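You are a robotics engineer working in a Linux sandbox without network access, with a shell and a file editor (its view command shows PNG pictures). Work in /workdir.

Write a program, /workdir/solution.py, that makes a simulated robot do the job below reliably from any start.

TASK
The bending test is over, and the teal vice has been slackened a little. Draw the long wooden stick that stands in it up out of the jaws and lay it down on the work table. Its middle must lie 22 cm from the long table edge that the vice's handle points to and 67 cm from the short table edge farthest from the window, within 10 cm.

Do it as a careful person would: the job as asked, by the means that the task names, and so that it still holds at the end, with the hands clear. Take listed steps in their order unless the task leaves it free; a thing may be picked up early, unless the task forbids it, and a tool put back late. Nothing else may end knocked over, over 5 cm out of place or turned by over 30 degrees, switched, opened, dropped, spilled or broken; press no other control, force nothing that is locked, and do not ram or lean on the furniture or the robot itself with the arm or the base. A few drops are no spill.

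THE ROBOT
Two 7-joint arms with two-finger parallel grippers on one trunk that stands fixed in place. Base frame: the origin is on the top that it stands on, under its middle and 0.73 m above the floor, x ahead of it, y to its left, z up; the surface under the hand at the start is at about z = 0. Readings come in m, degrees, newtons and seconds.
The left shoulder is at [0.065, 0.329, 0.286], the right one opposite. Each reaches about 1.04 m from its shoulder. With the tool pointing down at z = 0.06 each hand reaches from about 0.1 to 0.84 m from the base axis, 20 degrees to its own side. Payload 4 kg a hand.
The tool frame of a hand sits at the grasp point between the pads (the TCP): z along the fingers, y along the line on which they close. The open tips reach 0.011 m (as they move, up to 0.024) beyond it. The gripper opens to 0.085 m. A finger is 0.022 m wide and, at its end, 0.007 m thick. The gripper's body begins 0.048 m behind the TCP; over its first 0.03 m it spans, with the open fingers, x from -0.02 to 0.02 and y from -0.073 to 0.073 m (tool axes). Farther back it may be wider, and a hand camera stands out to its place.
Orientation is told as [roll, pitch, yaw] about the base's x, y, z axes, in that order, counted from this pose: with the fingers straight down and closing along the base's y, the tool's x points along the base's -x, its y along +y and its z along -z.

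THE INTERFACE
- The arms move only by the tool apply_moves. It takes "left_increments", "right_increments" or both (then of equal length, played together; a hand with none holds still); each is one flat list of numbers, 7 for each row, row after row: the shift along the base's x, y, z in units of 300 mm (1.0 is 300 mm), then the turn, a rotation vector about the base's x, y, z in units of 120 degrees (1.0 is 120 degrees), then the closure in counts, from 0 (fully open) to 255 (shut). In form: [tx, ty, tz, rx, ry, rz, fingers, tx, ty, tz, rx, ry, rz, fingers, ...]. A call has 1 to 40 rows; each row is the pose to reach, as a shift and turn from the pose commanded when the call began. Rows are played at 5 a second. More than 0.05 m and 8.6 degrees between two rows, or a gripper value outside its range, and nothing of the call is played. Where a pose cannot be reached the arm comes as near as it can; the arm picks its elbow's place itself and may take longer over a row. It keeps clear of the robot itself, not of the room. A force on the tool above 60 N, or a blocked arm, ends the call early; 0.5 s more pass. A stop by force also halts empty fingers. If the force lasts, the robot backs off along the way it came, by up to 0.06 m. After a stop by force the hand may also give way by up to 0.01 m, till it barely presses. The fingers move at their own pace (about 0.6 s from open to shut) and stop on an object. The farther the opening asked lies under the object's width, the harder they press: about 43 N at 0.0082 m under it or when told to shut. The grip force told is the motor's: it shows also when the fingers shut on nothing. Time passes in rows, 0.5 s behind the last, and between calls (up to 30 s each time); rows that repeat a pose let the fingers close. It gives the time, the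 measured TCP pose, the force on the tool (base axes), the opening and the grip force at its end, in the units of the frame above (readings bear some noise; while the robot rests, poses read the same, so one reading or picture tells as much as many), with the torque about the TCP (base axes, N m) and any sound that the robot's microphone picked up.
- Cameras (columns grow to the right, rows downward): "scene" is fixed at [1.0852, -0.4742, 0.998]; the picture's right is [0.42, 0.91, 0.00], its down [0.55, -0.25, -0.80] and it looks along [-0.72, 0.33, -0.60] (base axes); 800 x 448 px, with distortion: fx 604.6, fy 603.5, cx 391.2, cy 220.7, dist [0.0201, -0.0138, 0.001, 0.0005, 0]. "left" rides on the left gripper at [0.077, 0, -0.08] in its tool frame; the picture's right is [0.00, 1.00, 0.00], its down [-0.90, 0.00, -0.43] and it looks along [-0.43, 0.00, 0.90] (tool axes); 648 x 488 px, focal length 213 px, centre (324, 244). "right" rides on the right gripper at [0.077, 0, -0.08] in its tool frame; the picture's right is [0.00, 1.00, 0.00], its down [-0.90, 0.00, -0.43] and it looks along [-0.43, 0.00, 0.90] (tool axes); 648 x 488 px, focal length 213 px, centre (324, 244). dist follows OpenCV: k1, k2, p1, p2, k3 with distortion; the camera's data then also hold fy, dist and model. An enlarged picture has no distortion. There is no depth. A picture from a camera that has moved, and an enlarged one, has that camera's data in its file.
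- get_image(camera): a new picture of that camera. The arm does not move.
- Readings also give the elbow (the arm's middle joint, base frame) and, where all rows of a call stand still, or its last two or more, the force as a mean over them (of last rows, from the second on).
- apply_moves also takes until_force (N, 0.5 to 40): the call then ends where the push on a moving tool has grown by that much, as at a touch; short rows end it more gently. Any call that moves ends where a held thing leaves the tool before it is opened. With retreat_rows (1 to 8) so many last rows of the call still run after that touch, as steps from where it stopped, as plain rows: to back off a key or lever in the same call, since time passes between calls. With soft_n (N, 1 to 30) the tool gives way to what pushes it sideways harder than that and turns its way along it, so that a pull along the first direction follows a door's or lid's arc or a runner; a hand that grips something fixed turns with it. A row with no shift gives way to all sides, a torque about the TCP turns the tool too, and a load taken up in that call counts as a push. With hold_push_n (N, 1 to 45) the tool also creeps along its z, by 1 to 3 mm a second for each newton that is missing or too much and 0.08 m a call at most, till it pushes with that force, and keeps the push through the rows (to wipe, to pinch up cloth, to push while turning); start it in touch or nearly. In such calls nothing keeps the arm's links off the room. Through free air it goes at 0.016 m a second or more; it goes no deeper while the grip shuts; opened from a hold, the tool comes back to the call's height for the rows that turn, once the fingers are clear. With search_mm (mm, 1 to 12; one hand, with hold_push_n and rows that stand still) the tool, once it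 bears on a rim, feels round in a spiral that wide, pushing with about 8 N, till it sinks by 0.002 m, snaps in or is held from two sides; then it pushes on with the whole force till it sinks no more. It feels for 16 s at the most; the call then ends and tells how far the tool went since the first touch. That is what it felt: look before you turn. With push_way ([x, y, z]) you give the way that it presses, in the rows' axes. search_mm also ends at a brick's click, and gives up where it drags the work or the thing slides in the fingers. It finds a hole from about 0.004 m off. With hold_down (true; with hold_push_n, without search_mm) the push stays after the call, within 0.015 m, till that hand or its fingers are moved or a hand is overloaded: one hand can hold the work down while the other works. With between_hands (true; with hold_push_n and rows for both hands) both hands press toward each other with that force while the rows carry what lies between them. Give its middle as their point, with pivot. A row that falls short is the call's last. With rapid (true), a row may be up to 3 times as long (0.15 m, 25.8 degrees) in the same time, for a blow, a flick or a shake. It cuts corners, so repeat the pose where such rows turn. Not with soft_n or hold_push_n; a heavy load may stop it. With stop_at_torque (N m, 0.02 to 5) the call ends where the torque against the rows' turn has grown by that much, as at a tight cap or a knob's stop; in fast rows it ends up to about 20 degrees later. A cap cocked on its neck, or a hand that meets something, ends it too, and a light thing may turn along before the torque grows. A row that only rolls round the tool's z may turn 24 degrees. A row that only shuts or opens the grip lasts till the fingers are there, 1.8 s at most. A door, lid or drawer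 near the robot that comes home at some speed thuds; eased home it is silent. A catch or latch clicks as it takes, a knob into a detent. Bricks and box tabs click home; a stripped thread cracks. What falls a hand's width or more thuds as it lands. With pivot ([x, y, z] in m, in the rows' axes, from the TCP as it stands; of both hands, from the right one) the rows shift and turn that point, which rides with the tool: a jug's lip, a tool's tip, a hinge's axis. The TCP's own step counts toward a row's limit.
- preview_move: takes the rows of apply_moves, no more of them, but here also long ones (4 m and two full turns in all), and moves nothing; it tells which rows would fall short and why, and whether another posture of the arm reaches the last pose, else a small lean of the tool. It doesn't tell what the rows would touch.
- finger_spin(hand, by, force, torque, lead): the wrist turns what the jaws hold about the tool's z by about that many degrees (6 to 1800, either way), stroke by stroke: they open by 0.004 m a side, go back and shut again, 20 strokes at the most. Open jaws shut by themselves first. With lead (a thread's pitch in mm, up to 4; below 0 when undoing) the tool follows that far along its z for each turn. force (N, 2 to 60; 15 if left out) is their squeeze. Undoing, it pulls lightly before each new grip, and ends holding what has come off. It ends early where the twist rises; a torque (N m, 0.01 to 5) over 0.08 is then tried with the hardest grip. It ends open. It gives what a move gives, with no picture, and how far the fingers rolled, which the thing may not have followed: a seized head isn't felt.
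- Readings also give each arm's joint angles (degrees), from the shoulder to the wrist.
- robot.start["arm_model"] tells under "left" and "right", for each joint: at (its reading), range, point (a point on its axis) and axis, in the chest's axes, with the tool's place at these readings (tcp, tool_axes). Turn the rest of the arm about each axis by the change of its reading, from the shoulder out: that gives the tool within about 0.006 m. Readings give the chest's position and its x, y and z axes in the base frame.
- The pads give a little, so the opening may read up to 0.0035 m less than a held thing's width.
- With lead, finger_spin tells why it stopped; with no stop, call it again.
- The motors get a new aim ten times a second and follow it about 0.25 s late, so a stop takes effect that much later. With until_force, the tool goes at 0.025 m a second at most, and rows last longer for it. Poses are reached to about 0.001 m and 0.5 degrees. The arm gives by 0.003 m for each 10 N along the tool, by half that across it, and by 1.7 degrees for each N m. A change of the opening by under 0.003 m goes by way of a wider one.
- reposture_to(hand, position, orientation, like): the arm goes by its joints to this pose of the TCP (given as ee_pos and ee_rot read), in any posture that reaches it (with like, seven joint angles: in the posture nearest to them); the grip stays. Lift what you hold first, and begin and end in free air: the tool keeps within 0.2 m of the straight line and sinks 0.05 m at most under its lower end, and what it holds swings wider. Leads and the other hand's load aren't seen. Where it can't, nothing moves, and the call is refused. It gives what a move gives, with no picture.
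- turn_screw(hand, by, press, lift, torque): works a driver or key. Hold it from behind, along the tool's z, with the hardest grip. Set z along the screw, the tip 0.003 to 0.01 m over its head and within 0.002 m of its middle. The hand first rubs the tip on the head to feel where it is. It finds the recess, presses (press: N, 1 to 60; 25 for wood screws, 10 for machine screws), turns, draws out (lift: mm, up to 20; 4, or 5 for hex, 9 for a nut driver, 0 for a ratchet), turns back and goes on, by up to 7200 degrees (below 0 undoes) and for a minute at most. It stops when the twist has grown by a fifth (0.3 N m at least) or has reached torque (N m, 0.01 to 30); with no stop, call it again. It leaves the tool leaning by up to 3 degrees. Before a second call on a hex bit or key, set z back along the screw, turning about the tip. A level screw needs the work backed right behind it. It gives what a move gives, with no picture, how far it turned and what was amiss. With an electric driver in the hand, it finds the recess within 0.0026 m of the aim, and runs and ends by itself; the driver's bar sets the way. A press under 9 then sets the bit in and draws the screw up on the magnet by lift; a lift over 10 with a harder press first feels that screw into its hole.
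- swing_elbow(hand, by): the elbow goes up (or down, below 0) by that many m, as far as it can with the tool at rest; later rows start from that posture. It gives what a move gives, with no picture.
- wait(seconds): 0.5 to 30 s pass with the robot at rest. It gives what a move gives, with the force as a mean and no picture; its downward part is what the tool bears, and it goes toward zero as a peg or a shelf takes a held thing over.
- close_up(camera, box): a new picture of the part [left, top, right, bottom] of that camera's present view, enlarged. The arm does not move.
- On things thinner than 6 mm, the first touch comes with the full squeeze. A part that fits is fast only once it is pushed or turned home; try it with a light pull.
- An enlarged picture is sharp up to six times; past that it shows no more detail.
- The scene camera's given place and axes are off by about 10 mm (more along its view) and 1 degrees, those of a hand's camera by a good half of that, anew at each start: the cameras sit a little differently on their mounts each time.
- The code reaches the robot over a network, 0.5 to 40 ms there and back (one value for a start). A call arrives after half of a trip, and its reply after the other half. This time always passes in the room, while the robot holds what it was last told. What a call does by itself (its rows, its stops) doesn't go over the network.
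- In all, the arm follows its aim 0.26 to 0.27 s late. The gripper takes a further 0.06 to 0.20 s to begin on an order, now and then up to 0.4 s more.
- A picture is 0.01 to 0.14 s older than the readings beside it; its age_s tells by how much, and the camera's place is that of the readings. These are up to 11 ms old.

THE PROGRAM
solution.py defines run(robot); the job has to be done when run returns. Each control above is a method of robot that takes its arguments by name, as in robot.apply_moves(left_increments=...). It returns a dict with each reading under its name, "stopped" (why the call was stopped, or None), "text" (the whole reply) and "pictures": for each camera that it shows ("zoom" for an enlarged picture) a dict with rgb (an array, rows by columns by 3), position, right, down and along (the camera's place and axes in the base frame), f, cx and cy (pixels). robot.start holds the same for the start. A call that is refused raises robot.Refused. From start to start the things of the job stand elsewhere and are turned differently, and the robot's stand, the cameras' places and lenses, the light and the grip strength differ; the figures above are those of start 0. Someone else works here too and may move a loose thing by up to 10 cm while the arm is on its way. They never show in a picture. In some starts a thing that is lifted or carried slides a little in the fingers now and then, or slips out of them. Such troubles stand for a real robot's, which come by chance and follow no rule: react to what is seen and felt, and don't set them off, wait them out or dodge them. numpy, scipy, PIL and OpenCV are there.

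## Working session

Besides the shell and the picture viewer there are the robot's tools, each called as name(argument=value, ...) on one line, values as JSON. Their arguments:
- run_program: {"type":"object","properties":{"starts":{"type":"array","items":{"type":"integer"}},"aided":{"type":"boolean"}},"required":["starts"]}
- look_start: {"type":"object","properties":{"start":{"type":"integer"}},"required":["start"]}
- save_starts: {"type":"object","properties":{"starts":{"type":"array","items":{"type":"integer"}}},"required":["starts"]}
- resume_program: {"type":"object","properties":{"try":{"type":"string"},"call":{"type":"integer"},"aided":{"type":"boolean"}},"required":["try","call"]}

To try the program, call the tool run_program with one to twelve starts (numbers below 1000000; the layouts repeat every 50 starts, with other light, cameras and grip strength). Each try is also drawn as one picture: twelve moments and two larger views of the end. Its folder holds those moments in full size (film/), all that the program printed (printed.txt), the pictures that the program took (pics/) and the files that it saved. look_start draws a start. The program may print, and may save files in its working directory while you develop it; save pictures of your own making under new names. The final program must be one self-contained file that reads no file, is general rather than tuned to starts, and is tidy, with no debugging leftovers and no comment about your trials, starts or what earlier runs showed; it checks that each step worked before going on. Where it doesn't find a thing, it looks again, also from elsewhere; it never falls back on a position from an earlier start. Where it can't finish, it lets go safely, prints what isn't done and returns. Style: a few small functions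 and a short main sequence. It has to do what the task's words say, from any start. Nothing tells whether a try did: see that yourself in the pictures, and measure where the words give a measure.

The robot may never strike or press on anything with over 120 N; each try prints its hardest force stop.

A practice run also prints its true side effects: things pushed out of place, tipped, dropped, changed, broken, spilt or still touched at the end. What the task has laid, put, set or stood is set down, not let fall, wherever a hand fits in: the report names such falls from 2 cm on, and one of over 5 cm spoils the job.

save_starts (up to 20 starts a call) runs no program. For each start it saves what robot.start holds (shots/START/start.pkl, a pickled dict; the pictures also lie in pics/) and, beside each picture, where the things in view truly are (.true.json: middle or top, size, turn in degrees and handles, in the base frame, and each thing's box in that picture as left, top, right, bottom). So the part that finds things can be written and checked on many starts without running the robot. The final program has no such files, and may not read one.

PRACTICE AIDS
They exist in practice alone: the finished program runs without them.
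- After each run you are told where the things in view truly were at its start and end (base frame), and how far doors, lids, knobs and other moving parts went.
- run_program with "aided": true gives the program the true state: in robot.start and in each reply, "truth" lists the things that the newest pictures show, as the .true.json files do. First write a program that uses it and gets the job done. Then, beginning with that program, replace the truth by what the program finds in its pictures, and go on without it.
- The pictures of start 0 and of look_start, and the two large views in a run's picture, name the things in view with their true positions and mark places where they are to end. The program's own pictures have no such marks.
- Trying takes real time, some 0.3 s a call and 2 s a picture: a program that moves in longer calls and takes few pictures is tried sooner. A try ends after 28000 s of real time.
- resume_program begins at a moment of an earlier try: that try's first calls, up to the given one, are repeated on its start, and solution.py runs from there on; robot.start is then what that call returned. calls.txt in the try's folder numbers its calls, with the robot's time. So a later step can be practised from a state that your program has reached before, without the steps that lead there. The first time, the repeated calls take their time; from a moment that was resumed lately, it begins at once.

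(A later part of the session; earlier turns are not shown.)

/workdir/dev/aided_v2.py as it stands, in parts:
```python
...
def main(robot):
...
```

```bash
cd /workdir && cut -c1-200 runs/010_start16/log.txt; for d in runs/010_start5*; do echo $d; sed -n '/^near/,/^place/p' $d/log.txt | cut -c1-100; done
```

```text
   right [0.4603, -0.0197, 0.4201] [0.4, 0.3, -0.9] [0.02, 0.02, -0.02] 0.0851 [36.9, 28.6, -1.5, 47.8, 0.7, 103.6, 141.9] 1.8 []
   right [0.3103, -0.0396, 0.4192] [-0.5, 1.0, -0.4] [0.02, 0.02, 0.01] 0.0851 [43.9, 9.8, -6.5, 75.1, 1.1, 95.1, 129.8] 5.6 []
   right [0.189, -0.0818, 0.4011] [0.1, -0.1, -0.4] [0.01, 0.0, 0.01] 0.0851 [42.5, 0.6, -8.7, 90.1, -10.0, 97.3, 128.1] 8.6 []
[0.136      0.00518701 0.        ] [ 1.2246468e-16  1.0000000e+00 -0.0000000e+00] Stick(middle=array([0.33050859, 0.32083382, 0.3075    ]), axis=array([0., 0., 1.]))
   left [0.4087, 0.5513, 0.421] [0.1, -0.6, -0.3] [0.0, -0.03, -0.03] 0.0852 [-4.5, 15.3, 40.2, 70.6, -9.9, 97.5, -137.6] 13.1 []
   left [0.2355, 0.7031, 0.4199] [0.8, -0.6, -0.1] [-0.01, 0.01, 0.0] 0.0852 [-29.2, 17.1, 52.7, 71.1, -13.7, 98.2, -133.6] 19.0 []
   right [0.2506, -0.099, 0.4195] [0.1, 0.1, 0.6] [-0.02, 0.02, 0.01] 0.0851 [38.9, -1.7, -10.7, 87.5, -0.4, 94.1, 40.4] 23.8 []
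   right [0.4105, 0.2405, 0.3584] [-0.2, -0.3, -0.2] [-0.02, 0.0, -0.03] 0.0851 [29.5, 38.7, -10.4, 107.3, -120.0, 65.2, 154.6] 28.6 []
   right [0.2689, 0.2421, 0.3568] [0.3, 0.4, -0.2] [0.0, 0.02, 0.01] 0.0851 [42.3, 31.6, -12.1, 126.5, -139.7, 68.6, 170.8] 31.6 []
near Stick(middle=array([0.332401  , 0.32278049, 0.3075    ]), axis=array([0., 0., 1.]))
   right [0.3342, 0.2608, 0.308] [0.8, 0.4, -0.5] [-0.02, 0.01, -0.04] 0.0851 [39.2, 42.1, -9.1, 117.1, -133.1, 70.8, 169.2] 35.0 []
   right [0.331, 0.3147, 0.3065] [0.0, 0.2, 0.3] [-0.01, -0.01, -0.01] 0.0851 [46.3, 44.4, -6.9, 109.7, -137.3, 67.0, 166.4] 37.2 []
   right [0.3315, 0.3145, 0.3067] [1.8, 0.4, 0.0] [-0.05, -0.22, -0.02] 0.0057 [46.3, 44.3, -6.8, 109.6, -137.3, 67.0, 166.7] 39.7 []
push 2.4 [ 0.   -0.21  0.02]
   right [0.3337, 0.315, 0.3065] [-0.6, -0.4, 0.4] [-0.07, 0.02, -0.02] 0.0057 [46.1, 44.4, -6.8, 109.3, -137.0, 66.8, 166.0] 43.4 []
push 0.1 [-0.01 -0.02  0.  ]
   right [0.3339, 0.315, 0.3065] [-0.4, 0.6, 0.2] [-0.03, -0.05, -0.01] 0.0057 [46.1, 44.4, -6.8, 109.3, -137.0, 66.8, 166.1] 47.0 []
   right [0.3344, 0.3151, 0.4472] [-0.6, 0.1, 0.2] [-0.01, -0.01, -0.01] 0.0057 [45.3, 28.6, -7.7, 103.4, -128.9, 52.1, 147.5] 55.6 []
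   right [0.3422, 0.3145, 0.447] [-0.6, 0.9, 0.3] [0.03, -0.04, 0.01] 0.0057 [44.6, 29.0, -7.5, 102.5, -127.8, 52.3, 146.5] 56.7 []
   right [0.2581, 0.0061, 0.2703] [1.0, -0.7, -0.5] [-0.01, 0.01, -0.02] 0.0057 [81.6, 13.9, 28.1, 98.8, -6.9, 69.0, 38.1] 61.7 []
place Stick(middle=array([0.148     , 0.00518701, 0.        ]), axis=array([1.2246468e-16, 1.0000000e+00, 0.0000000e+00]))
   right [0.1477, 0.0043, 0.1194] [0.9, -0.1, -0.7] [0.0, 0.03, 0.01] 0.0057 [91.2, 21.8, 21.0, 121.6, -12.6, 38.6, 28.5] 66.0 []
   right [0.1481, 0.0055, 0.0494] [-0.6, 0.0, 0.2] [0.0, 0.01, -0.05] 0.0057 [85.7, 31.5, 14.6, 125.1, -18.3, 25.3, 33.6] 67.8 []
   right [0.1484, 0.005, 0.0243] [-0.8, -0.9, 0.9] [0.0, -0.02, -0.02] 0.0057 [83.4, 35.2, 11.6, 125.9, -19.8, 20.5, 35.0] 70.0 ["stopped in row 8 (right hand): the force on the tool changed by as muc
   right [0.1483, 0.005, 0.0243] [-0.5, 0.7, 0.3] [-0.01, 0.0, -0.05] 0.0319 [83.4, 35.2, 11.6, 125.9, -19.8, 20.5, 35.0] 72.2 []
   right [0.1483, 0.0041, 0.1433] [0.3, -0.3, 0.3] [0.02, 0.06, 0.0] 0.0319 [90.3, 18.7, 19.6, 119.7, -9.4, 42.9, 25.4] 74.1 []
   right [0.2492, -0.0988, 0.422] [0.0, 0.0, -1.3] [-0.03, 0.0, 0.0] 0.0852 [77.4, -2.8, 25.5, 87.9, 1.2, 94.8, 37.9] 77.3 []
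   right [0.4613, -0.0196, 0.4189] [-0.5, 0.3, 0.1] [0.0, 0.0, 0.03] 0.0852 [50.7, 29.4, 28.9, 48.6, -14.2, 104.7, 151.2] 82.0 []
   right [0.31, -0.0402, 0.4185] [0.4, -0.2, 0.3] [-0.02, -0.03, -0.03] 0.0852 [70.2, 9.5, 26.7, 76.3, -4.4, 95.1, 136.1] 85.2 []
   right [0.1904, -0.0802, 0.4001] [0.2, 0.1, 0.1] [-0.02, 0.01, 0.02] 0.0852 [72.1, 0.2, 21.4, 90.7, -10.3, 97.3, 128.4] 88.3 []
found Stick(middle=array([0.14039795, 0.00033178, 0.004     ]), axis=array([-0.00872654,  0.99996192,  0.        ]))
runs/010_start52
near Stick(middle=array([0.28326191, 0.26755484, 0.3075    ]), axis=array([0., 0., 1.]))
   right [0.282, 0.207, 0.3066] [-0.2, 0.0, -0.7] [0.01, 0.01, -0.04] 0.0851 [46.5, 38.2, 0.7, 131.6
   right [0.2839, 0.2588, 0.3075] [0.1, -0.2, 0.3] [-0.01, -0.02, -0.01] 0.0851 [53.7, 39.6, 3.0, 12
   right [0.284, 0.2587, 0.3076] [0.3, -0.2, 0.1] [-0.02, -0.06, -0.01] 0.0062 [53.8, 39.6, 3.0, 124
push 0.2982432698195766 [-0.02 -0.03  0.  ]
   right [0.284, 0.2587, 0.3076] [0.1, 0.1, 0.5] [-0.01, -0.06, -0.02] 0.0062 [53.8, 39.6, 3.0, 124.
   right [0.2846, 0.2587, 0.4478] [0.7, -0.5, 0.7] [-0.02, 0.0, -0.02] 0.0062 [53.7, 20.1, 2.9, 117.
   right [0.2926, 0.2588, 0.4476] [-0.7, -0.4, -0.3] [-0.03, 0.01, 0.03] 0.0062 [52.9, 20.6, 3.1, 11
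   right [0.2451, -0.0595, 0.2696] [0.3, -0.6, -0.5] [-0.02, 0.0, 0.01] 0.0062 [55.6, 5.3, 0.1, 108.
place Stick(middle=array([ 0.13566758, -0.05847585,  0.        ]), axis=array([0.00872654, 0.9999619
runs/010_start56
near Stick(middle=array([0.33334115, 0.27144013, 0.3075    ]), axis=array([0., 0., 1.]))
   right [0.3333, 0.2113, 0.3072] [0.1, 1.0, 0.1] [-0.01, 0.0, -0.04] 0.0852 [37.2, 40.0, -4.2, 123.
   right [0.3332, 0.2618, 0.3073] [0.5, 0.1, -0.5] [-0.01, 0.01, 0.0] 0.0852 [42.0, 41.8, -5.5, 117.
   right [0.3332, 0.2618, 0.3075] [0.0, 0.3, 0.2] [0.0, 0.05, 0.0] 0.0064 [42.0, 41.8, -5.5, 117.2, 
push -0.19999999999999998 [ 0.03  0.04 -0.02]
   right [0.3332, 0.2618, 0.3074] [0.7, -0.4, 0.3] [0.02, 0.03, 0.04] 0.0063 [42.0, 41.8, -5.5, 117.
   right [0.3332, 0.2619, 0.4473] [-0.6, 0.5, 0.4] [0.02, -0.02, 0.0] 0.0063 [41.3, 24.2, -6.2, 111.
   right [0.341, 0.262, 0.4476] [0.3, 0.4, 0.8] [-0.02, 0.03, 0.0] 0.0063 [40.7, 24.8, -6.0, 110.1, 
   right [0.2503, -0.0519, 0.27] [-0.4, 0.1, 0.4] [0.03, 0.02, -0.01] 0.0063 [54.9, 6.7, -0.3, 106.5
place Stick(middle=array([ 0.14 , -0.052,  0.   ]), axis=array([1.2246468e-16, 1.0000000e+00, 0.0000
runs/010_start58
near Stick(middle=array([0.28351871, 0.27148239, 0.3075    ]), axis=array([0., 0., 1.]))
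   right [0.2823, 0.2136, 0.3088] [-0.2, -0.1, 0.1] [-0.01, -0.01, -0.01] 0.0855 [43.6, 38.1, -3.6, 
   right [0.2844, 0.2601, 0.3073] [0.6, 0.6, 0.4] [0.04, 0.01, -0.03] 0.0855 [50.5, 39.8, -1.0, 123.
   right [0.2846, 0.2604, 0.3077] [0.3, -0.2, 0.5] [-0.01, -0.03, 0.01] 0.0061 [50.5, 39.8, -0.9, 12
push -1.1 [ 0.   -0.04  0.  ]
   right [0.2837, 0.2601, 0.3076] [0.8, -0.2, -0.3] [-0.01, -0.04, 0.01] 0.0061 [50.6, 39.7, -0.9, 1
push -0.30000000000000004 [ 0.   -0.06 -0.01]
   right [0.2838, 0.2601, 0.3076] [0.1, 0.9, -0.3] [0.0, -0.03, -0.02] 0.0061 [50.6, 39.7, -0.9, 123
   right [0.284, 0.2612, 0.448] [0.0, -0.2, 0.8] [-0.03, -0.02, 0.01] 0.0062 [50.2, 20.5, -1.4, 116.
   right [0.2913, 0.261, 0.4478] [0.1, 0.3, -0.3] [0.01, -0.01, 0.01] 0.0062 [49.5, 21.0, -1.2, 116.
   right [0.247, -0.0579, 0.2692] [-0.4, -0.2, 0.1] [0.02, 0.03, -0.02] 0.0062 [53.0, 5.7, -2.9, 107
place Stick(middle=array([ 0.124, -0.078,  0.   ]), axis=array([-0.0348995 ,  0.99939083,  0.       
```

View /workdir/runs/010_start58/film.png

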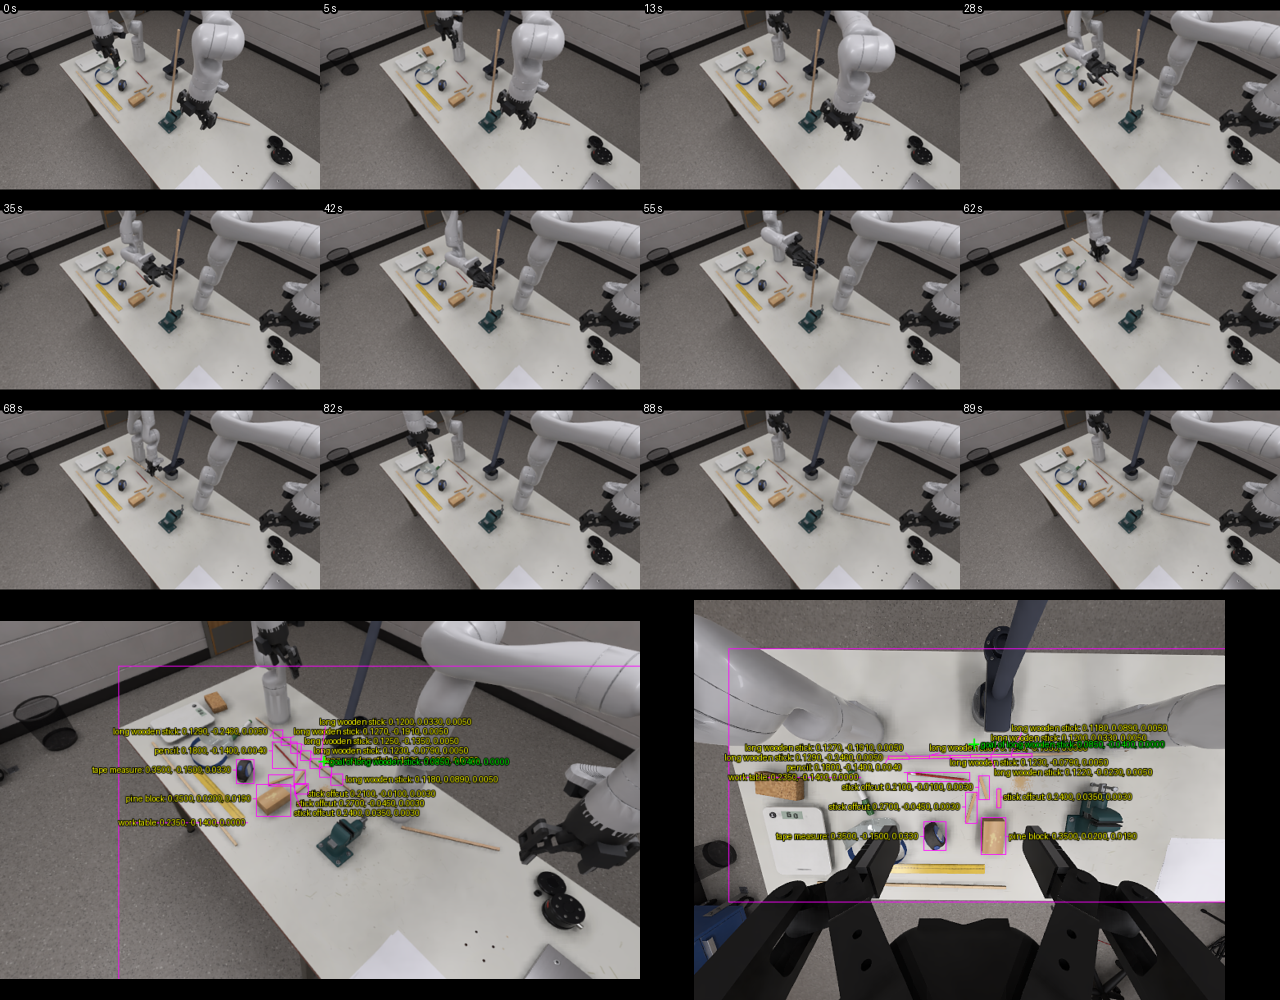

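```bash
cd /workdir && cat > dev/hook.py <<'E'


# ---- test wrapper (development only): lets the stick fall at a chosen moment
import inspect, os
_run = run
def run(robot):
    real = robot.apply_moves
    key = int(abs(robot.start["left_ee_pos"][0]) * 1e4 + abs(robot.start["right_ee_pos"][1]) * 1e4)
    cases = CASES
    where, frac = cases[key % len(cases)]
    print("case", where, frac)
    state = {"done": False}
    class R:
        start, Refused, wait, get_image = robot.start, robot.Refused, robot.wait, robot.get_image
    def moves(**k):
        names = [f.function for f in inspect.stack()]
        rows = np.array(k.get("right_increments", [0] * 7)).reshape(-1, 7)
        hit = not state["done"] and ((where == "lift" and "feel" in names and "pull_free" in names) or (where == "turn" and "lay_down" in names))
        if not hit:
            return real(**k)
        state["done"] = True
        n = max(1, int(len(rows) * frac))
        real(right_increments=rows[:n].ravel().tolist())
        real(right_increments=[0, 0, 0, 0, 0, 0, 150] * 10)
        r = real(right_increments=[0, 0, 0, 0, 0, 0, 255] * 5)
        if r["right_opening"] > 0.002 and n < len(rows):
            rest = rows[n:] - np.r_[rows[n - 1, :6], 0]
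            if where == "lift":
                return real(right_increments=rest.ravel().tolist())
        r = dict(r)
        r["stopped"] = None if r["right_opening"] > 0.002 and n == len(rows) else "test: slipped"
        return r
    r = R(); r.apply_moves = moves; r.wait = robot.wait; r.get_image = robot.get_image
    _run(r)
E
cat > dev/mk.sh <<'E'
#!/bin/bash
cd /workdir; cat dev/main.py dev/hook.py > solution.py; echo "CASES = $1" >> solution.py
E
chmod +x dev/mk.sh; dev/mk.sh '[("turn",1.0),("turn",0.55),("turn",0.4)]'
```

```text
(no output)
```

run_program(starts=[0,1,2,3], aided=true)

```text
start 0: the program ran to its end; ended at 101 s after 49 calls; force stops 0; side effects: long stick was dropped, not set down; long wooden stick was let fall 29 cm into its place; picture: runs/011_start0/film.png
truly, at the start (base frame, m): long wooden stick middle [0.335, 0.272, 0.308], turned 0.0 degrees; work table top [0.285, -0.14, 0.0], turned 0.0 degrees; long wooden stick middle [0.335, 0.272, 0.419], turned to -0.0 degrees (shut 0.0, open 100.0); long wooden stick middle [0.335, 0.272, 0.475], turned to -0.0 degrees (shut 0.0, open 100.0); long wooden stick middle [0.335, 0.272, 0.363], turned to -0.0 degrees (shut 0.0, open 100.0); long wooden stick middle [0.335, 0.272, 0.531], turned to -0.0 degrees (shut 0.0, open 100.0); long wooden stick middle [0.335, 0.272, 0.587], turned to 0.0 degrees (shut 0.0, open 100.0); long wooden stick middle [0.335, 0.272, 0.252], turned to 0.0 degrees (shut 0.0, open 100.0); long wooden stick middle [0.334, 0.272, 0.196], turned to 0.0 degrees (shut 0.0, open 100.0); long wooden stick middle [0.334, 0.272, 0.14], turned to 0.0 degrees (shut 0.0, open 100.0); long wooden stick middle [0.334, 0.272, 0.084],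 turned to 0.0 degrees (shut 0.0, open 100.0); vice jaw middle [0.31, 0.294, 0.047], slid to 0.0065 (shut 0.0, open 0.036); vice handle middle [0.251, 0.294, 0.05], turned to 780.0 degrees (shut 0.0, open 4368.0); pine block middle [0.4, 0.02, 0.019], turned 0.0 degrees; long wooden stick middle [0.334, 0.272, 0.028], turned to 0.0 degrees (shut 0.0, open 100.0); tape measure middle [0.4, -0.15, 0.033], turned 30.0 degrees
truly, at the end (base frame, m): long wooden stick middle [0.254, 0.217, 0.051], turned 178.0 degrees; work table top [0.285, -0.14, 0.0], turned 0.0 degrees; long wooden stick middle [0.257, 0.328, 0.068], turned to 0.0 degrees (shut 0.0, open 100.0); long wooden stick middle [0.259, 0.383, 0.076], turned to 0.0 degrees (shut 0.0, open 100.0); vice jaw middle [0.31, 0.294, 0.047], slid to 0.0065 (shut 0.0, open 0.036); long wooden stick middle [0.256, 0.273, 0.06], turned to 0.0 degrees (shut 0.0, open 100.0); vice handle middle [0.251, 0.294, 0.05], turned to 780.0 degrees (shut 0.0, open 4368.0); long wooden stick middle [0.26, 0.438, 0.085], turned to 0.0 degrees (shut 0.0, open 100.0); long wooden stick middle [0.262, 0.494, 0.093], turned to 0.0 degrees (shut 0.0, open 100.0); long wooden stick middle [0.253, 0.162, 0.043], turned to -0.0 degrees (shut 0.0, open 100.0); short wooden stick middle [0.21, 0.401, 0.003], turned to -0.0 degrees (shut 0.0, open 100.0); long wooden stick middle [0.251, 0.107, 0.034], turned to 0.0 degrees (shut 0.0, open 100.0); short wooden stick middle [0.178, 0.452, 0.003], turned to -0.0 degrees (shut 0.0, open 100.0); long wooden stick middle [0.249, 0.052, 0.026], turned to 0.0 degrees (shut 0.0, open 100.0); short wooden stick middle [0.145, 0.502, 0.003], turned -57.0 degrees; stick offcut middle [0.29, 0.035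, 0.003], turned 5.0 degrees
truly, parts that move: long wooden stick turns from 0 (shut) to 100 (open) degrees: -0 at the start, -0 to -0 on the way, -0 at the end; long wooden stick turns from 0 (shut) to 100 (open) degrees: -0 at the start, -0 to -0 on the way, -0 at the end; long wooden stick turns from 0 (shut) to 100 (open) degrees: -0 at the start, -0 to -0 on the way, -0 at the end; long wooden stick turns from 0 (shut) to 100 (open) degrees: -0 at the start, -0 to -0 on the way, -0 at the end; long wooden stick turns from 0 (shut) to 100 (open) degrees: 0 at the start, 0 to 0 on the way, 0 at the end; long wooden stick turns from 0 (shut) to 100 (open) degrees: 0 at the start, 0 to 0 on the way, 0 at the end; long wooden stick turns from 0 (shut) to 100 (open) degrees: 0 at the start, 0 to 0 on the way, 0 at the end; long wooden stick turns from 0 (shut) to 100 (open) degrees: 0 at the start, 0 to 0.1 on the way, -0 at the end
case turn 0.4
Attempt broken off: test: slipped
Attempt broken off: the right hand did not reach [0.36 0.37 0.22]
Not done: the stick has not been confirmed lying at its place (the right hand did not reach [0.32 0.31 0.35]).

start 1: the program ran to its end; ended at 145 s after 74 calls; force stops 0; side effects: none; picture: runs/011_start1/film.png
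truly, at the start (base frame, m): long wooden stick middle [0.335, 0.272, 0.308], turned 0.0 degrees; work table top [0.285, -0.14, 0.0], turned 0.0 degrees; long wooden stick middle [0.335, 0.272, 0.419], turned to -0.0 degrees (shut 0.0, open 100.0); long wooden stick middle [0.335, 0.272, 0.475], turned to -0.0 degrees (shut 0.0, open 100.0); long wooden stick middle [0.335, 0.272, 0.363], turned to -0.0 degrees (shut 0.0, open 100.0); long wooden stick middle [0.335, 0.272, 0.531], turned to -0.0 degrees (shut 0.0, open 100.0); long wooden stick middle [0.335, 0.272, 0.587], turned to 0.0 degrees (shut 0.0, open 100.0); long wooden stick middle [0.335, 0.272, 0.252], turned to 0.0 degrees (shut 0.0, open 100.0); long wooden stick middle [0.334, 0.272, 0.196], turned to 0.0 degrees (shut 0.0, open 100.0); long wooden stick middle [0.334, 0.272, 0.14], turned to 0.0 degrees (shut 0.0, open 100.0); long wooden stick middle [0.334, 0.272, 0.084], turned to 0.0 degrees (shut 0.0, open 100.0); vice jaw middle [0.31, 0.294, 0.047], slid to 0.0065 (shut 0.0, open 0.036); vice handle middle [0.251, 0.294, 0.05], turned to 780.0 degrees (shut 0.0, open 4368.0); long wooden stick middle [0.334, 0.272, 0.028], turned to 0.0 degrees (shut 0.0, open 100.0); short wooden stick middle [0.255, 0.335, 0.003], turned to -0.0 degrees (shut 0.0, open 100.0); pine block middle [0.4, 0.02, 0.019], turned 0.0 degrees
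truly, at the end (base frame, m): long wooden stick middle [0.146, -0.039, 0.005], turned 0.0 degrees; work table top [0.285, -0.14, 0.0], turned 0.0 degrees; long wooden stick middle [0.146, -0.095, 0.005], turned to -0.0 degrees (shut 0.0, open 100.0); pencil middle [0.23, -0.14, 0.004], turned 84.0 degrees; long wooden stick middle [0.146, -0.151, 0.005], turned to -0.0 degrees (shut 0.0, open 100.0); stick offcut middle [0.26, -0.01, 0.003], turned 20.0 degrees; long wooden stick middle [0.146, 0.017, 0.005], turned to 0.0 degrees (shut 0.0, open 100.0); long wooden stick middle [0.146, -0.207, 0.005], turned to -0.0 degrees (shut 0.0, open 100.0); stick offcut middle [0.321, -0.045, 0.003], turned -15.0 degrees; stick offcut middle [0.29, 0.035, 0.003], turned 5.0 degrees; long wooden stick middle [0.146, 0.073, 0.005], turned to 0.0 degrees (shut 0.0, open 100.0); tape measure middle [0.4, -0.15, 0.033], turned 30.0 degrees; short wooden stick middle [0.125, 0.537, 0.003], turned to 0.0 degrees (shut 0.0, open 100.0); long wooden stick middle [0.146, -0.263, 0.005], turned to -0.0 degrees (shut 0.0, open 100.0); short wooden stick middle [0.157, 0.486, 0.003], turned to 0.0 degrees (shut 0.0, open 100.0); pine block middle [0.4, 0.02, 0.019], turned 0.0 degrees
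truly, parts that move: long wooden stick turns from 0 (shut) to 100 (open) degrees: -0 at the start, -0 to -0 on the way, -0 at the end; long wooden stick turns from 0 (shut) to 100 (open) degrees: -0 at the start, -0 to -0 on the way, -0 at the end; long wooden stick turns from 0 (shut) to 100 (open) degrees: -0 at the start, -0 to -0 on the way, -0 at the end; long wooden stick turns from 0 (shut) to 100 (open) degrees: -0 at the start, -0 to -0 on the way, -0 at the end; long wooden stick turns from 0 (shut) to 100 (open) degrees: 0 at the start, 0 to 0 on the way, 0 at the end; long wooden stick turns from 0 (shut) to 100 (open) degrees: 0 at the start, 0 to 0 on the way, 0 at the end; long wooden stick turns from 0 (shut) to 100 (open) degrees: 0 at the start, 0 to 0 on the way, 0 at the end; long wooden stick turns from 0 (shut) to 100 (open) degrees: 0 at the start, 0 to 0 on the way, 0 at the end
case turn 1.0
Attempt broken off: test: slipped
Done: the stick lies on the table, its middle 0 cm from the goal.

start 2: the program ran to its end; ended at 147 s after 75 calls; force stops 0; side effects: none; picture: runs/011_start2/film.png
truly, at the start (base frame, m): long wooden stick middle [0.285, 0.272, 0.308], turned 0.0 degrees; work table top [0.235, -0.14, 0.0], turned 0.0 degrees; long wooden stick middle [0.285, 0.272, 0.475], turned to -0.0 degrees (shut 0.0, open 100.0); long wooden stick middle [0.285, 0.272, 0.531], turned to -0.0 degrees (shut 0.0, open 100.0); long wooden stick middle [0.285, 0.272, 0.419], turned to -0.0 degrees (shut 0.0, open 100.0); long wooden stick middle [0.285, 0.272, 0.587], turned to 0.0 degrees (shut 0.0, open 100.0); long wooden stick middle [0.285, 0.272, 0.363], turned to -0.0 degrees (shut 0.0, open 100.0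); long wooden stick middle [0.285, 0.272, 0.252], turned to 0.0 degrees (shut 0.0, open 100.0); long wooden stick middle [0.284, 0.272, 0.196], turned to 0.0 degrees (shut 0.0, open 100.0); long wooden stick middle [0.284, 0.272, 0.14], turned to 0.0 degrees (shut 0.0, open 100.0); long wooden stick middle [0.284, 0.272, 0.084], turned to 0.0 degrees (shut 0.0, open 100.0); pine block middle [0.35, 0.02, 0.019], turned 0.0 degrees; spare wooden stick middle [0.541, 0.049, 0.003], turned to -0.0 degrees (shut 0.0, open 100.0); spare wooden stick middle [0.539, -0.006, 0.003], turned to -0.0 degrees (shut 0.0, open 100.0); spare wooden stick middle [0.538, -0.062, 0.003], turned to -0.0 degrees (shut 0.0, open 100.0); vice jaw middle [0.26, 0.294, 0.047], slid to 0.0065 (shut 0.0, open 0.036)
truly, at the end (base frame, m): long wooden stick middle [0.128, -0.116, 0.003], turned -178.0 degrees; work table top [0.235, -0.14, 0.0], turned 0.0 degrees; pencil middle [0.18, -0.14, 0.004], turned 84.0 degrees; long wooden stick middle [0.126, -0.06, 0.003], turned to -0.0 degrees (shut 0.0, open 100.0); stick offcut middle [0.21, -0.01, 0.003], turned 20.0 degrees; stick offcut middle [0.27, -0.045, 0.003], turned -15.0 degrees; long wooden stick middle [0.124, -0.005, 0.003], turned to -0.0 degrees (shut 0.0, open 100.0); tape measure middle [0.35, -0.15, 0.033], turned 30.0 degrees; long wooden stick middle [0.13, -0.172, 0.003], turned to 0.0 degrees (shut 0.0, open 100.0); stick offcut middle [0.24, 0.035, 0.003], turned 5.0 degrees; long wooden stick middle [0.122, 0.051, 0.003], turned to -0.0 degrees (shut 0.0, open 100.0); pine block middle [0.35, 0.02, 0.019], turned 0.0 degrees; long wooden stick middle [0.132, -0.228, 0.003], turned to 0.0 degrees (shut 0.0, open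 100.0); short wooden stick middle [0.21, 0.552, 0.003], turned to 0.0 degrees (shut 0.0, open 100.0); short wooden stick middle [0.178, 0.603, 0.003], turned to 0.0 degrees (shut 0.0, open 100.0); long wooden stick middle [0.12, 0.107, 0.003], turned to -0.0 degrees (shut 0.0, open 100.0)
truly, parts that move: long wooden stick turns from 0 (shut) to 100 (open) degrees: -0 at the start, -0 to -0 on the way, -0 at the end; long wooden stick turns from 0 (shut) to 100 (open) degrees: -0 at the start, -0 to -0 on the way, -0 at the end; long wooden stick turns from 0 (shut) to 100 (open) degrees: -0 at the start, -0 to -0 on the way, -0 at the end; long wooden stick turns from 0 (shut) to 100 (open) degrees: 0 at the start, 0 to 0 on the way, 0 at the end; long wooden stick turns from 0 (shut) to 100 (open) degrees: -0 at the start, -0 to -0 on the way, -0 at the end; long wooden stick turns from 0 (shut) to 100 (open) degrees: 0 at the start, 0 to 0 on the way, 0 at the end; long wooden stick turns from 0 (shut) to 100 (open) degrees: 0 at the start, 0 to 0 on the way, 0 at the end; long wooden stick turns from 0 (shut) to 100 (open) degrees: 0 at the start, 0 to 0.2 on the way, 0 at the end
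case turn 0.55
Attempt broken off: test: slipped
Done: the stick lies on the table, its middle 8 cm from the goal.

start 3: the program ran to its end; ended at 191 s after 102 calls; force stops 0; side effects: board marker was pushed out of place; picture: runs/011_start3/film.png
truly, at the start (base frame, m): long wooden stick middle [0.335, 0.322, 0.308], turned 0.0 degrees; work table top [0.285, -0.09, 0.0], turned 0.0 degrees; long wooden stick middle [0.335, 0.322, 0.475], turned to -0.0 degrees (shut 0.0, open 100.0); long wooden stick middle [0.335, 0.322, 0.419], turned to -0.0 degrees (shut 0.0, open 100.0); long wooden stick middle [0.335, 0.322, 0.531], turned to -0.0 degrees (shut 0.0, open 100.0); long wooden stick middle [0.335, 0.322, 0.363], turned to -0.0 degrees (shut 0.0, open 100.0); long wooden stick middle [0.335, 0.322, 0.587], turned to 0.0 degrees (shut 0.0, open 100.0); long wooden stick middle [0.335, 0.322, 0.252], turned to 0.0 degrees (shut 0.0, open 100.0); long wooden stick middle [0.334, 0.322, 0.196], turned to 0.0 degrees (shut 0.0, open 100.0); long wooden stick middle [0.334, 0.322, 0.14], turned to 0.0 degrees (shut 0.0, open 100.0); long wooden stick middle [0.334, 0.322, 0.084], turned to 0.0 degrees (shut 0.0, open 100.0); vice handle middle [0.251, 0.344, 0.05], turned to 780.0 degrees (shut 0.0, open 4368.0); vice jaw middle [0.31, 0.344, 0.047], slid to 0.0065 (shut 0.0, open 0.036); pine block middle [0.4, 0.07, 0.019], turned 0.0 degrees; tape measure middle [0.4, -0.1, 0.033], turned 30.0 degrees; long wooden stick middle [0.334, 0.322, 0.028], turned to 0.0 degrees (shut 0.0, open 100.0)
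truly, at the end (base frame, m): long wooden stick middle [0.143, 0.004, 0.005], turned 180.0 degrees; work table top [0.285, -0.09, 0.0], turned 0.0 degrees; pencil middle [0.23, -0.09, 0.004], turned 84.0 degrees; long wooden stick middle [0.143, -0.052, 0.005], turned to 0.0 degrees (shut 0.0, open 100.0); long wooden stick middle [0.143, -0.108, 0.005], turned to 0.0 degrees (shut 0.0, open 100.0); long wooden stick middle [0.142, -0.164, 0.005], turned to 0.0 degrees (shut 0.0, open 100.0); stick offcut middle [0.257, 0.041, 0.003], turned 20.0 degrees; long wooden stick middle [0.144, 0.06, 0.005], turned to -0.0 degrees (shut 0.0, open 100.0); long wooden stick middle [0.142, -0.22, 0.005], turned to 0.0 degrees (shut 0.0, open 100.0); stick offcut middle [0.319, 0.005, 0.003], turned -15.0 degrees; tape measure middle [0.4, -0.1, 0.033], turned 30.0 degrees; short wooden stick middle [0.125, 0.486, 0.003], turned to 0.0 degrees (shut 0.0, open 100.0); vice handle middle [0.251, 0.344, 0.05], turned to 780.0 degrees (shut 0.0, open 4368.0); stick offcut middle [0.295, 0.085, 0.003], turned 4.0 degrees; long wooden stick middle [0.144, 0.116, 0.005], turned to -0.0 degrees (shut 0.0, open 100.0); long wooden stick middle [0.141, -0.275, 0.005], turned to 0.0 degrees (shut 0.0, open 100.0)
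truly, parts that move: long wooden stick turns from 0 (shut) to 100 (open) degrees: -0 at the start, -0 to -0 on the way, -0 at the end; long wooden stick turns from 0 (shut) to 100 (open) degrees: -0 at the start, -0 to -0 on the way, -0 at the end; long wooden stick turns from 0 (shut) to 100 (open) degrees: -0 at the start, -0 to -0 on the way, -0 at the end; long wooden stick turns from 0 (shut) to 100 (open) degrees: -0 at the start, -0 to -0 on the way, -0 at the end; long wooden stick turns from 0 (shut) to 100 (open) degrees: 0 at the start, 0 to 0 on the way, -0 at the end; long wooden stick turns from 0 (shut) to 100 (open) degrees: 0 at the start, 0 to 0.1 on the way, 0.1 at the end; long wooden stick turns from 0 (shut) to 100 (open) degrees: 0 at the start, 0 to 0 on the way, 0 at the end; long wooden stick turns from 0 (shut) to 100 (open) degrees: 0 at the start, 0 to 0.2 on the way, 0 at the end
case turn 1.0
Attempt broken off: test: slipped
Attempt broken off: stopped in row 8 (right hand): the held thing left the tool; the commanded pose is now the measured one
Done: the stick lies on the table, its middle 1 cm from the goal.
```

```bash
cd /workdir && for s in 0 2 3; do echo == $s; sed -n '/^found/,$p' runs/011_start$s/log.txt | sed -E 's/\] \[[^]]*\] \[[^]]*\] /] /' | cut -c1-250; done
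```

```text
== 0
found Stick(middle=array([0.27135371, 0.33046833, 0.004     ]), axis=array([0.0784591 , 0.99691733, 0.        ]))
   right [0.25, -0.1, 0.4202] 0.0851 [34.8, -1.9, -14.4, 87.6, -0.7, 94.0, 40.5] 94.6 []
   right [0.2615, 0.2117, 0.2534] 0.0851 [62.2, 40.7, -16.1, 58.6, 10.6, 82.2, 9.4] 98.0 []
   right [0.3185, 0.3096, 0.235] 0.0851 [67.7, 68.9, -10.4, 1.6, 10.3, 109.2, 17.2] 100.6 ['right hand out of reach, approached as far as the arm can: row 5 (row 5: joint 4 at its end (1 is at the shoulder); short by 0.039 m and 0.0 degrees)']
   right [0.318, 0.3083, 0.2421] 0.0851 [67.8, 68.5, -10.3, 1.1, 10.2, 109.8, 17.3] 101.3 ['right hand out of reach, approached as far as the arm can: row 1 (row 1: joint 4 at its end (1 is at the shoulder); short by 0.005 m and 0.0 degrees)']
== 2
found Stick(middle=array([0.21446209, 0.15882567, 0.004     ]), axis=array([-0.06975647,  0.99756405,  0.        ]))
   right [0.2488, -0.0981, 0.4203] 0.0849 [35.9, -1.6, -13.9, 87.3, -0.6, 94.3, 40.0] 93.9 []
   right [0.2152, 0.157, 0.2543] 0.0849 [61.7, 31.1, -17.8, 75.8, 9.5, 74.4, 14.3] 97.1 []
   right [0.2917, 0.215, 0.2233] 0.0849 [59.8, 43.6, -16.1, 58.7, 11.5, 79.0, 20.2] 98.9 []
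   right [0.1498, 0.2059, 0.2232] 0.0849 [71.1, 36.8, -17.4, 71.9, 11.0, 72.9, 5.5] 101.9 []
near Stick(middle=array([0.21533126, 0.15888645, 0.04212892]), axis=array([-0.07970904,  0.98899758,  0.12462048]))
   right [0.216, 0.1572, 0.1119] 0.0311 [58.6, 36.9, -18.0, 96.2, 11.9, 42.2, 13.5] 105.4 []
   right [0.2143, 0.1596, 0.0495] 0.0311 [60.5, 43.0, -15.7, 98.7, 14.1, 33.6, 11.7] 109.8 []
   right [0.2147, 0.1596, 0.0495] 0.0092 [60.5, 43.0, -15.6, 98.7, 14.0, 33.6, 11.5] 111.7 []
   right [0.2152, 0.1585, 0.2707] 0.0092 [56.5, 26.6, -21.9, 81.2, 7.8, 67.3, 16.2] 115.0 []
   right [0.2152, 0.1585, 0.2705] 0.0092 [56.5, 26.6, -21.9, 81.3, 7.8, 67.2, 16.2] 116.2 []
   right [0.2449, -0.052, 0.2726] 0.0092 [38.6, 7.0, -19.6, 106.3, 2.5, 67.2, 30.9] 119.1 []
place Stick(middle=array([ 0.128, -0.074,  0.   ]), axis=array([-0.0348995 ,  0.99939083,  0.        ]))
   right [0.1295, -0.0739, 0.1196] 0.0092 [56.4, 14.5, -21.5, 134.3, 10.2, 31.9, 6.2] 123.8 []
   right [0.1291, -0.0755, 0.049] 0.0092 [65.4, 26.8, -11.5, 139.6, 20.9, 14.4, -3.6] 125.5 []
   right [0.1274, -0.074, 0.0243] 0.0092 [70.4, 31.7, -6.2, 140.2, 22.8, 8.7, -6.1] 127.7 ["stopped in row 8 (right hand): the force on the tool changed by as much as was asked; the commanded pose now lies on the row's line, as far along as the tool 
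   right [0.1269, -0.0752, 0.0244] 0.0318 [70.5, 31.7, -6.1, 140.5, 22.8, 8.5, -6.1] 129.7 []
   right [0.1271, -0.076, 0.1432] 0.0318 [53.1, 11.0, -25.0, 132.1, 7.8, 38.0, 8.3] 131.6 []
   right [0.2493, -0.0978, 0.4204] 0.0851 [35.7, -1.6, -14.1, 87.3, -0.5, 94.2, 40.0] 134.8 []
   right [0.4602, -0.022, 0.42] 0.0851 [29.0, 29.5, -18.7, 47.8, 9.3, 103.9, 137.0] 139.5 []
   right [0.3107, -0.0389, 0.4186] 0.0851 [31.1, 11.1, -23.2, 74.5, 4.4, 95.2, 126.6] 142.8 []
   right [0.1884, -0.0801, 0.3999] 0.0851 [27.8, 1.4, -24.2, 89.6, -9.6, 97.1, 127.4] 145.8 []
found Stick(middle=array([ 0.12879186, -0.12160741,  0.004     ]), axis=array([-0.0348995 ,  0.99939083,  0.        ]))
== 3
found Stick(middle=array([ 0.25503235, -0.02293699,  0.004     ]), axis=array([0.00872654, 0.99996192, 0.        ]))
   right [0.2507, -0.1001, 0.4215] 0.0852 [59.7, -2.4, 9.3, 87.9, 0.2, 94.3, 39.2] 96.2 []
   right [0.2555, -0.023, 0.253] 0.0852 [61.3, 10.9, 4.6, 104.8, -0.7, 64.3, 33.0] 98.7 []
   right [0.3347, 0.0268, 0.2251] 0.0852 [57.6, 23.5, 7.8, 92.4, -3.5, 64.5, 40.7] 100.4 []
   right [0.1959, 0.0272, 0.2235] 0.0852 [71.1, 15.2, 2.8, 105.1, -0.9, 59.8, 21.5] 103.4 []
near Stick(middle=array([ 0.25580166, -0.0229437 ,  0.00775081]), axis=array([0.00872654, 0.99996192, 0.        ]))
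   right [0.2548, -0.0235, 0.0778] 0.0319 [60.2, 28.2, 3.9, 120.7, -3.7, 30.9, 35.8] 107.0 []
   right [0.2561, -0.0218, 0.0306] 0.0319 [59.1, 35.1, 2.5, 122.1, -4.0, 22.7, 36.2] 110.3 ["stopped in row 13 (right hand): the force on the tool changed by as much as was asked; the commanded pose now lies on the row's line, as far along as the too
   right [0.2558, -0.0218, 0.0336] 0.0319 [59.2, 34.6, 2.7, 122.1, -4.0, 23.1, 36.1] 111.5 []
   right [0.2557, -0.0218, 0.0336] 0.0094 [59.3, 34.7, 2.7, 122.1, -3.9, 23.1, 36.1] 113.6 []
   right [0.2567, -0.0217, 0.1617] 0.0 [59.3, 18.1, 2.6, 114.9, -1.2, 46.2, 33.5] 115.7 ['heard: thud', 'stopped in row 8 (right hand): the held thing left the tool; the commanded pose is now the measured one']
   right [0.2567, -0.0233, 0.1599] 0.0321 [59.2, 18.2, 2.6, 115.2, -1.2, 46.0, 33.6] 117.8 []
   right [0.2555, -0.0249, 0.2804] 0.0321 [58.5, 8.8, 1.6, 102.0, -0.3, 68.5, 32.7] 119.7 []
   right [0.2496, -0.0999, 0.4191] 0.0851 [53.8, -2.3, 3.4, 88.2, 0.1, 93.9, 39.2] 121.9 []
   right [0.4599, -0.0194, 0.4198] 0.0851 [38.6, 28.5, 1.8, 47.9, -0.7, 103.7, 142.5] 126.6 []
   right [0.3115, -0.0399, 0.4211] 0.0851 [46.4, 9.9, -3.4, 74.7, 0.7, 95.5, 130.6] 129.8 []
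   right [0.1895, -0.0809, 0.3993] 0.0851 [45.2, 0.5, -5.8, 90.5, -10.3, 96.8, 128.6] 132.8 []
found Stick(middle=array([ 0.2900624 , -0.00310839,  0.004     ]), axis=array([0.04361939, 0.99904822, 0.        ]))
   right [0.2492, -0.0996, 0.4205] 0.0851 [41.5, -1.8, -8.5, 87.4, -0.3, 94.5, 39.6] 139.7 []
   right [0.2873, -0.0526, 0.2529] 0.0851 [46.6, 10.5, -4.5, 105.5, 0.8, 64.0, 36.3] 141.9 []
   right [0.3721, 0.0435, 0.2234] 0.0851 [47.2, 28.2, -4.2, 85.2, 2.0, 66.6, 35.9] 143.9 []
   right [0.2333, 0.049, 0.2253] 0.0851 [59.7, 19.9, -7.7, 98.3, 3.2, 62.3, 18.6] 146.9 []
near Stick(middle=array([ 0.28853346, -0.00304164,  0.00907527]), axis=array([0.04361939, 0.99904822, 0.        ]))
   right [0.286, -0.0529, 0.0779] 0.0316 [47.1, 28.1, -4.6, 121.1, 4.1, 30.9, 33.0] 150.7 []
   right [0.2864, -0.0536, 0.0234] 0.0316 [48.0, 36.0, -3.4, 123.3, 5.5, 20.9, 31.8] 154.3 ["stopped in row 14 (right hand): the force on the tool changed by as much as was asked; the commanded pose now lies on the row's line, as far along as the too
   right [0.2864, -0.0534, 0.0264] 0.0316 [47.8, 35.5, -3.5, 123.2, 5.4, 21.4, 31.9] 155.4 []
   right [0.2864, -0.0534, 0.0263] 0.0066 [47.8, 35.5, -3.5, 123.2, 5.4, 21.4, 31.9] 157.6 []
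   right [0.2869, -0.0525, 0.27] 0.0066 [43.4, 9.7, -8.4, 103.1, 1.5, 67.4, 35.4] 161.1 []
   right [0.2869, -0.0525, 0.2698] 0.0066 [43.4, 9.7, -8.4, 103.1, 1.5, 67.3, 35.4] 162.3 []
   right [0.2544, -0.0528, 0.2695] 0.0066 [45.6, 7.3, -10.3, 106.2, 1.4, 66.8, 33.2] 164.1 []
place Stick(middle=array([ 0.14399452, -0.00125662,  0.        ]), axis=array([0.00872654, 0.99996192, 0.        ]))
   right [0.1429, -0.0511, 0.121] 0.0066 [62.6, 16.6, -12.9, 129.6, 6.4, 34.4, 9.4] 168.4 []
   right [0.144, -0.0515, 0.049] 0.0066 [67.2, 28.1, -7.7, 134.7, 12.2, 17.6, 4.0] 170.1 []
   right [0.143, -0.0501, 0.0244] 0.0066 [69.5, 32.5, -4.9, 135.8, 13.6, 11.5, 2.6] 172.4 ["stopped in row 8 (right hand): the force on the tool changed by as much as was asked; the commanded pose now lies on the row's line, as far along as the tool 
   right [0.1429, -0.05, 0.0244] 0.0321 [69.9, 32.6, -4.8, 135.4, 13.5, 12.3, 2.4] 174.3 []
   right [0.1406, -0.05, 0.1439] 0.0321 [61.5, 13.3, -14.6, 127.8, 5.7, 39.3, 9.5] 176.3 []
   right [0.2513, -0.1003, 0.4213] 0.0855 [44.2, -1.7, -5.4, 87.3, -0.2, 94.6, 39.9] 179.4 []
   right [0.4603, -0.0207, 0.4187] 0.0855 [33.5, 29.2, -9.1, 47.5, 4.6, 104.0, 139.4] 184.2 []
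   right [0.3098, -0.0405, 0.4201] 0.0855 [38.0, 10.1, -13.9, 75.0, 2.4, 95.2, 128.7] 187.4 []
   right [0.19, -0.0792, 0.4007] 0.0855 [36.1, 1.2, -15.6, 89.6, -9.8, 97.1, 127.7] 190.4 []
found Stick(middle=array([ 0.14081559, -0.00172772,  0.004     ]), axis=array([0.00872654, 0.99996192, 0.        ]))
```

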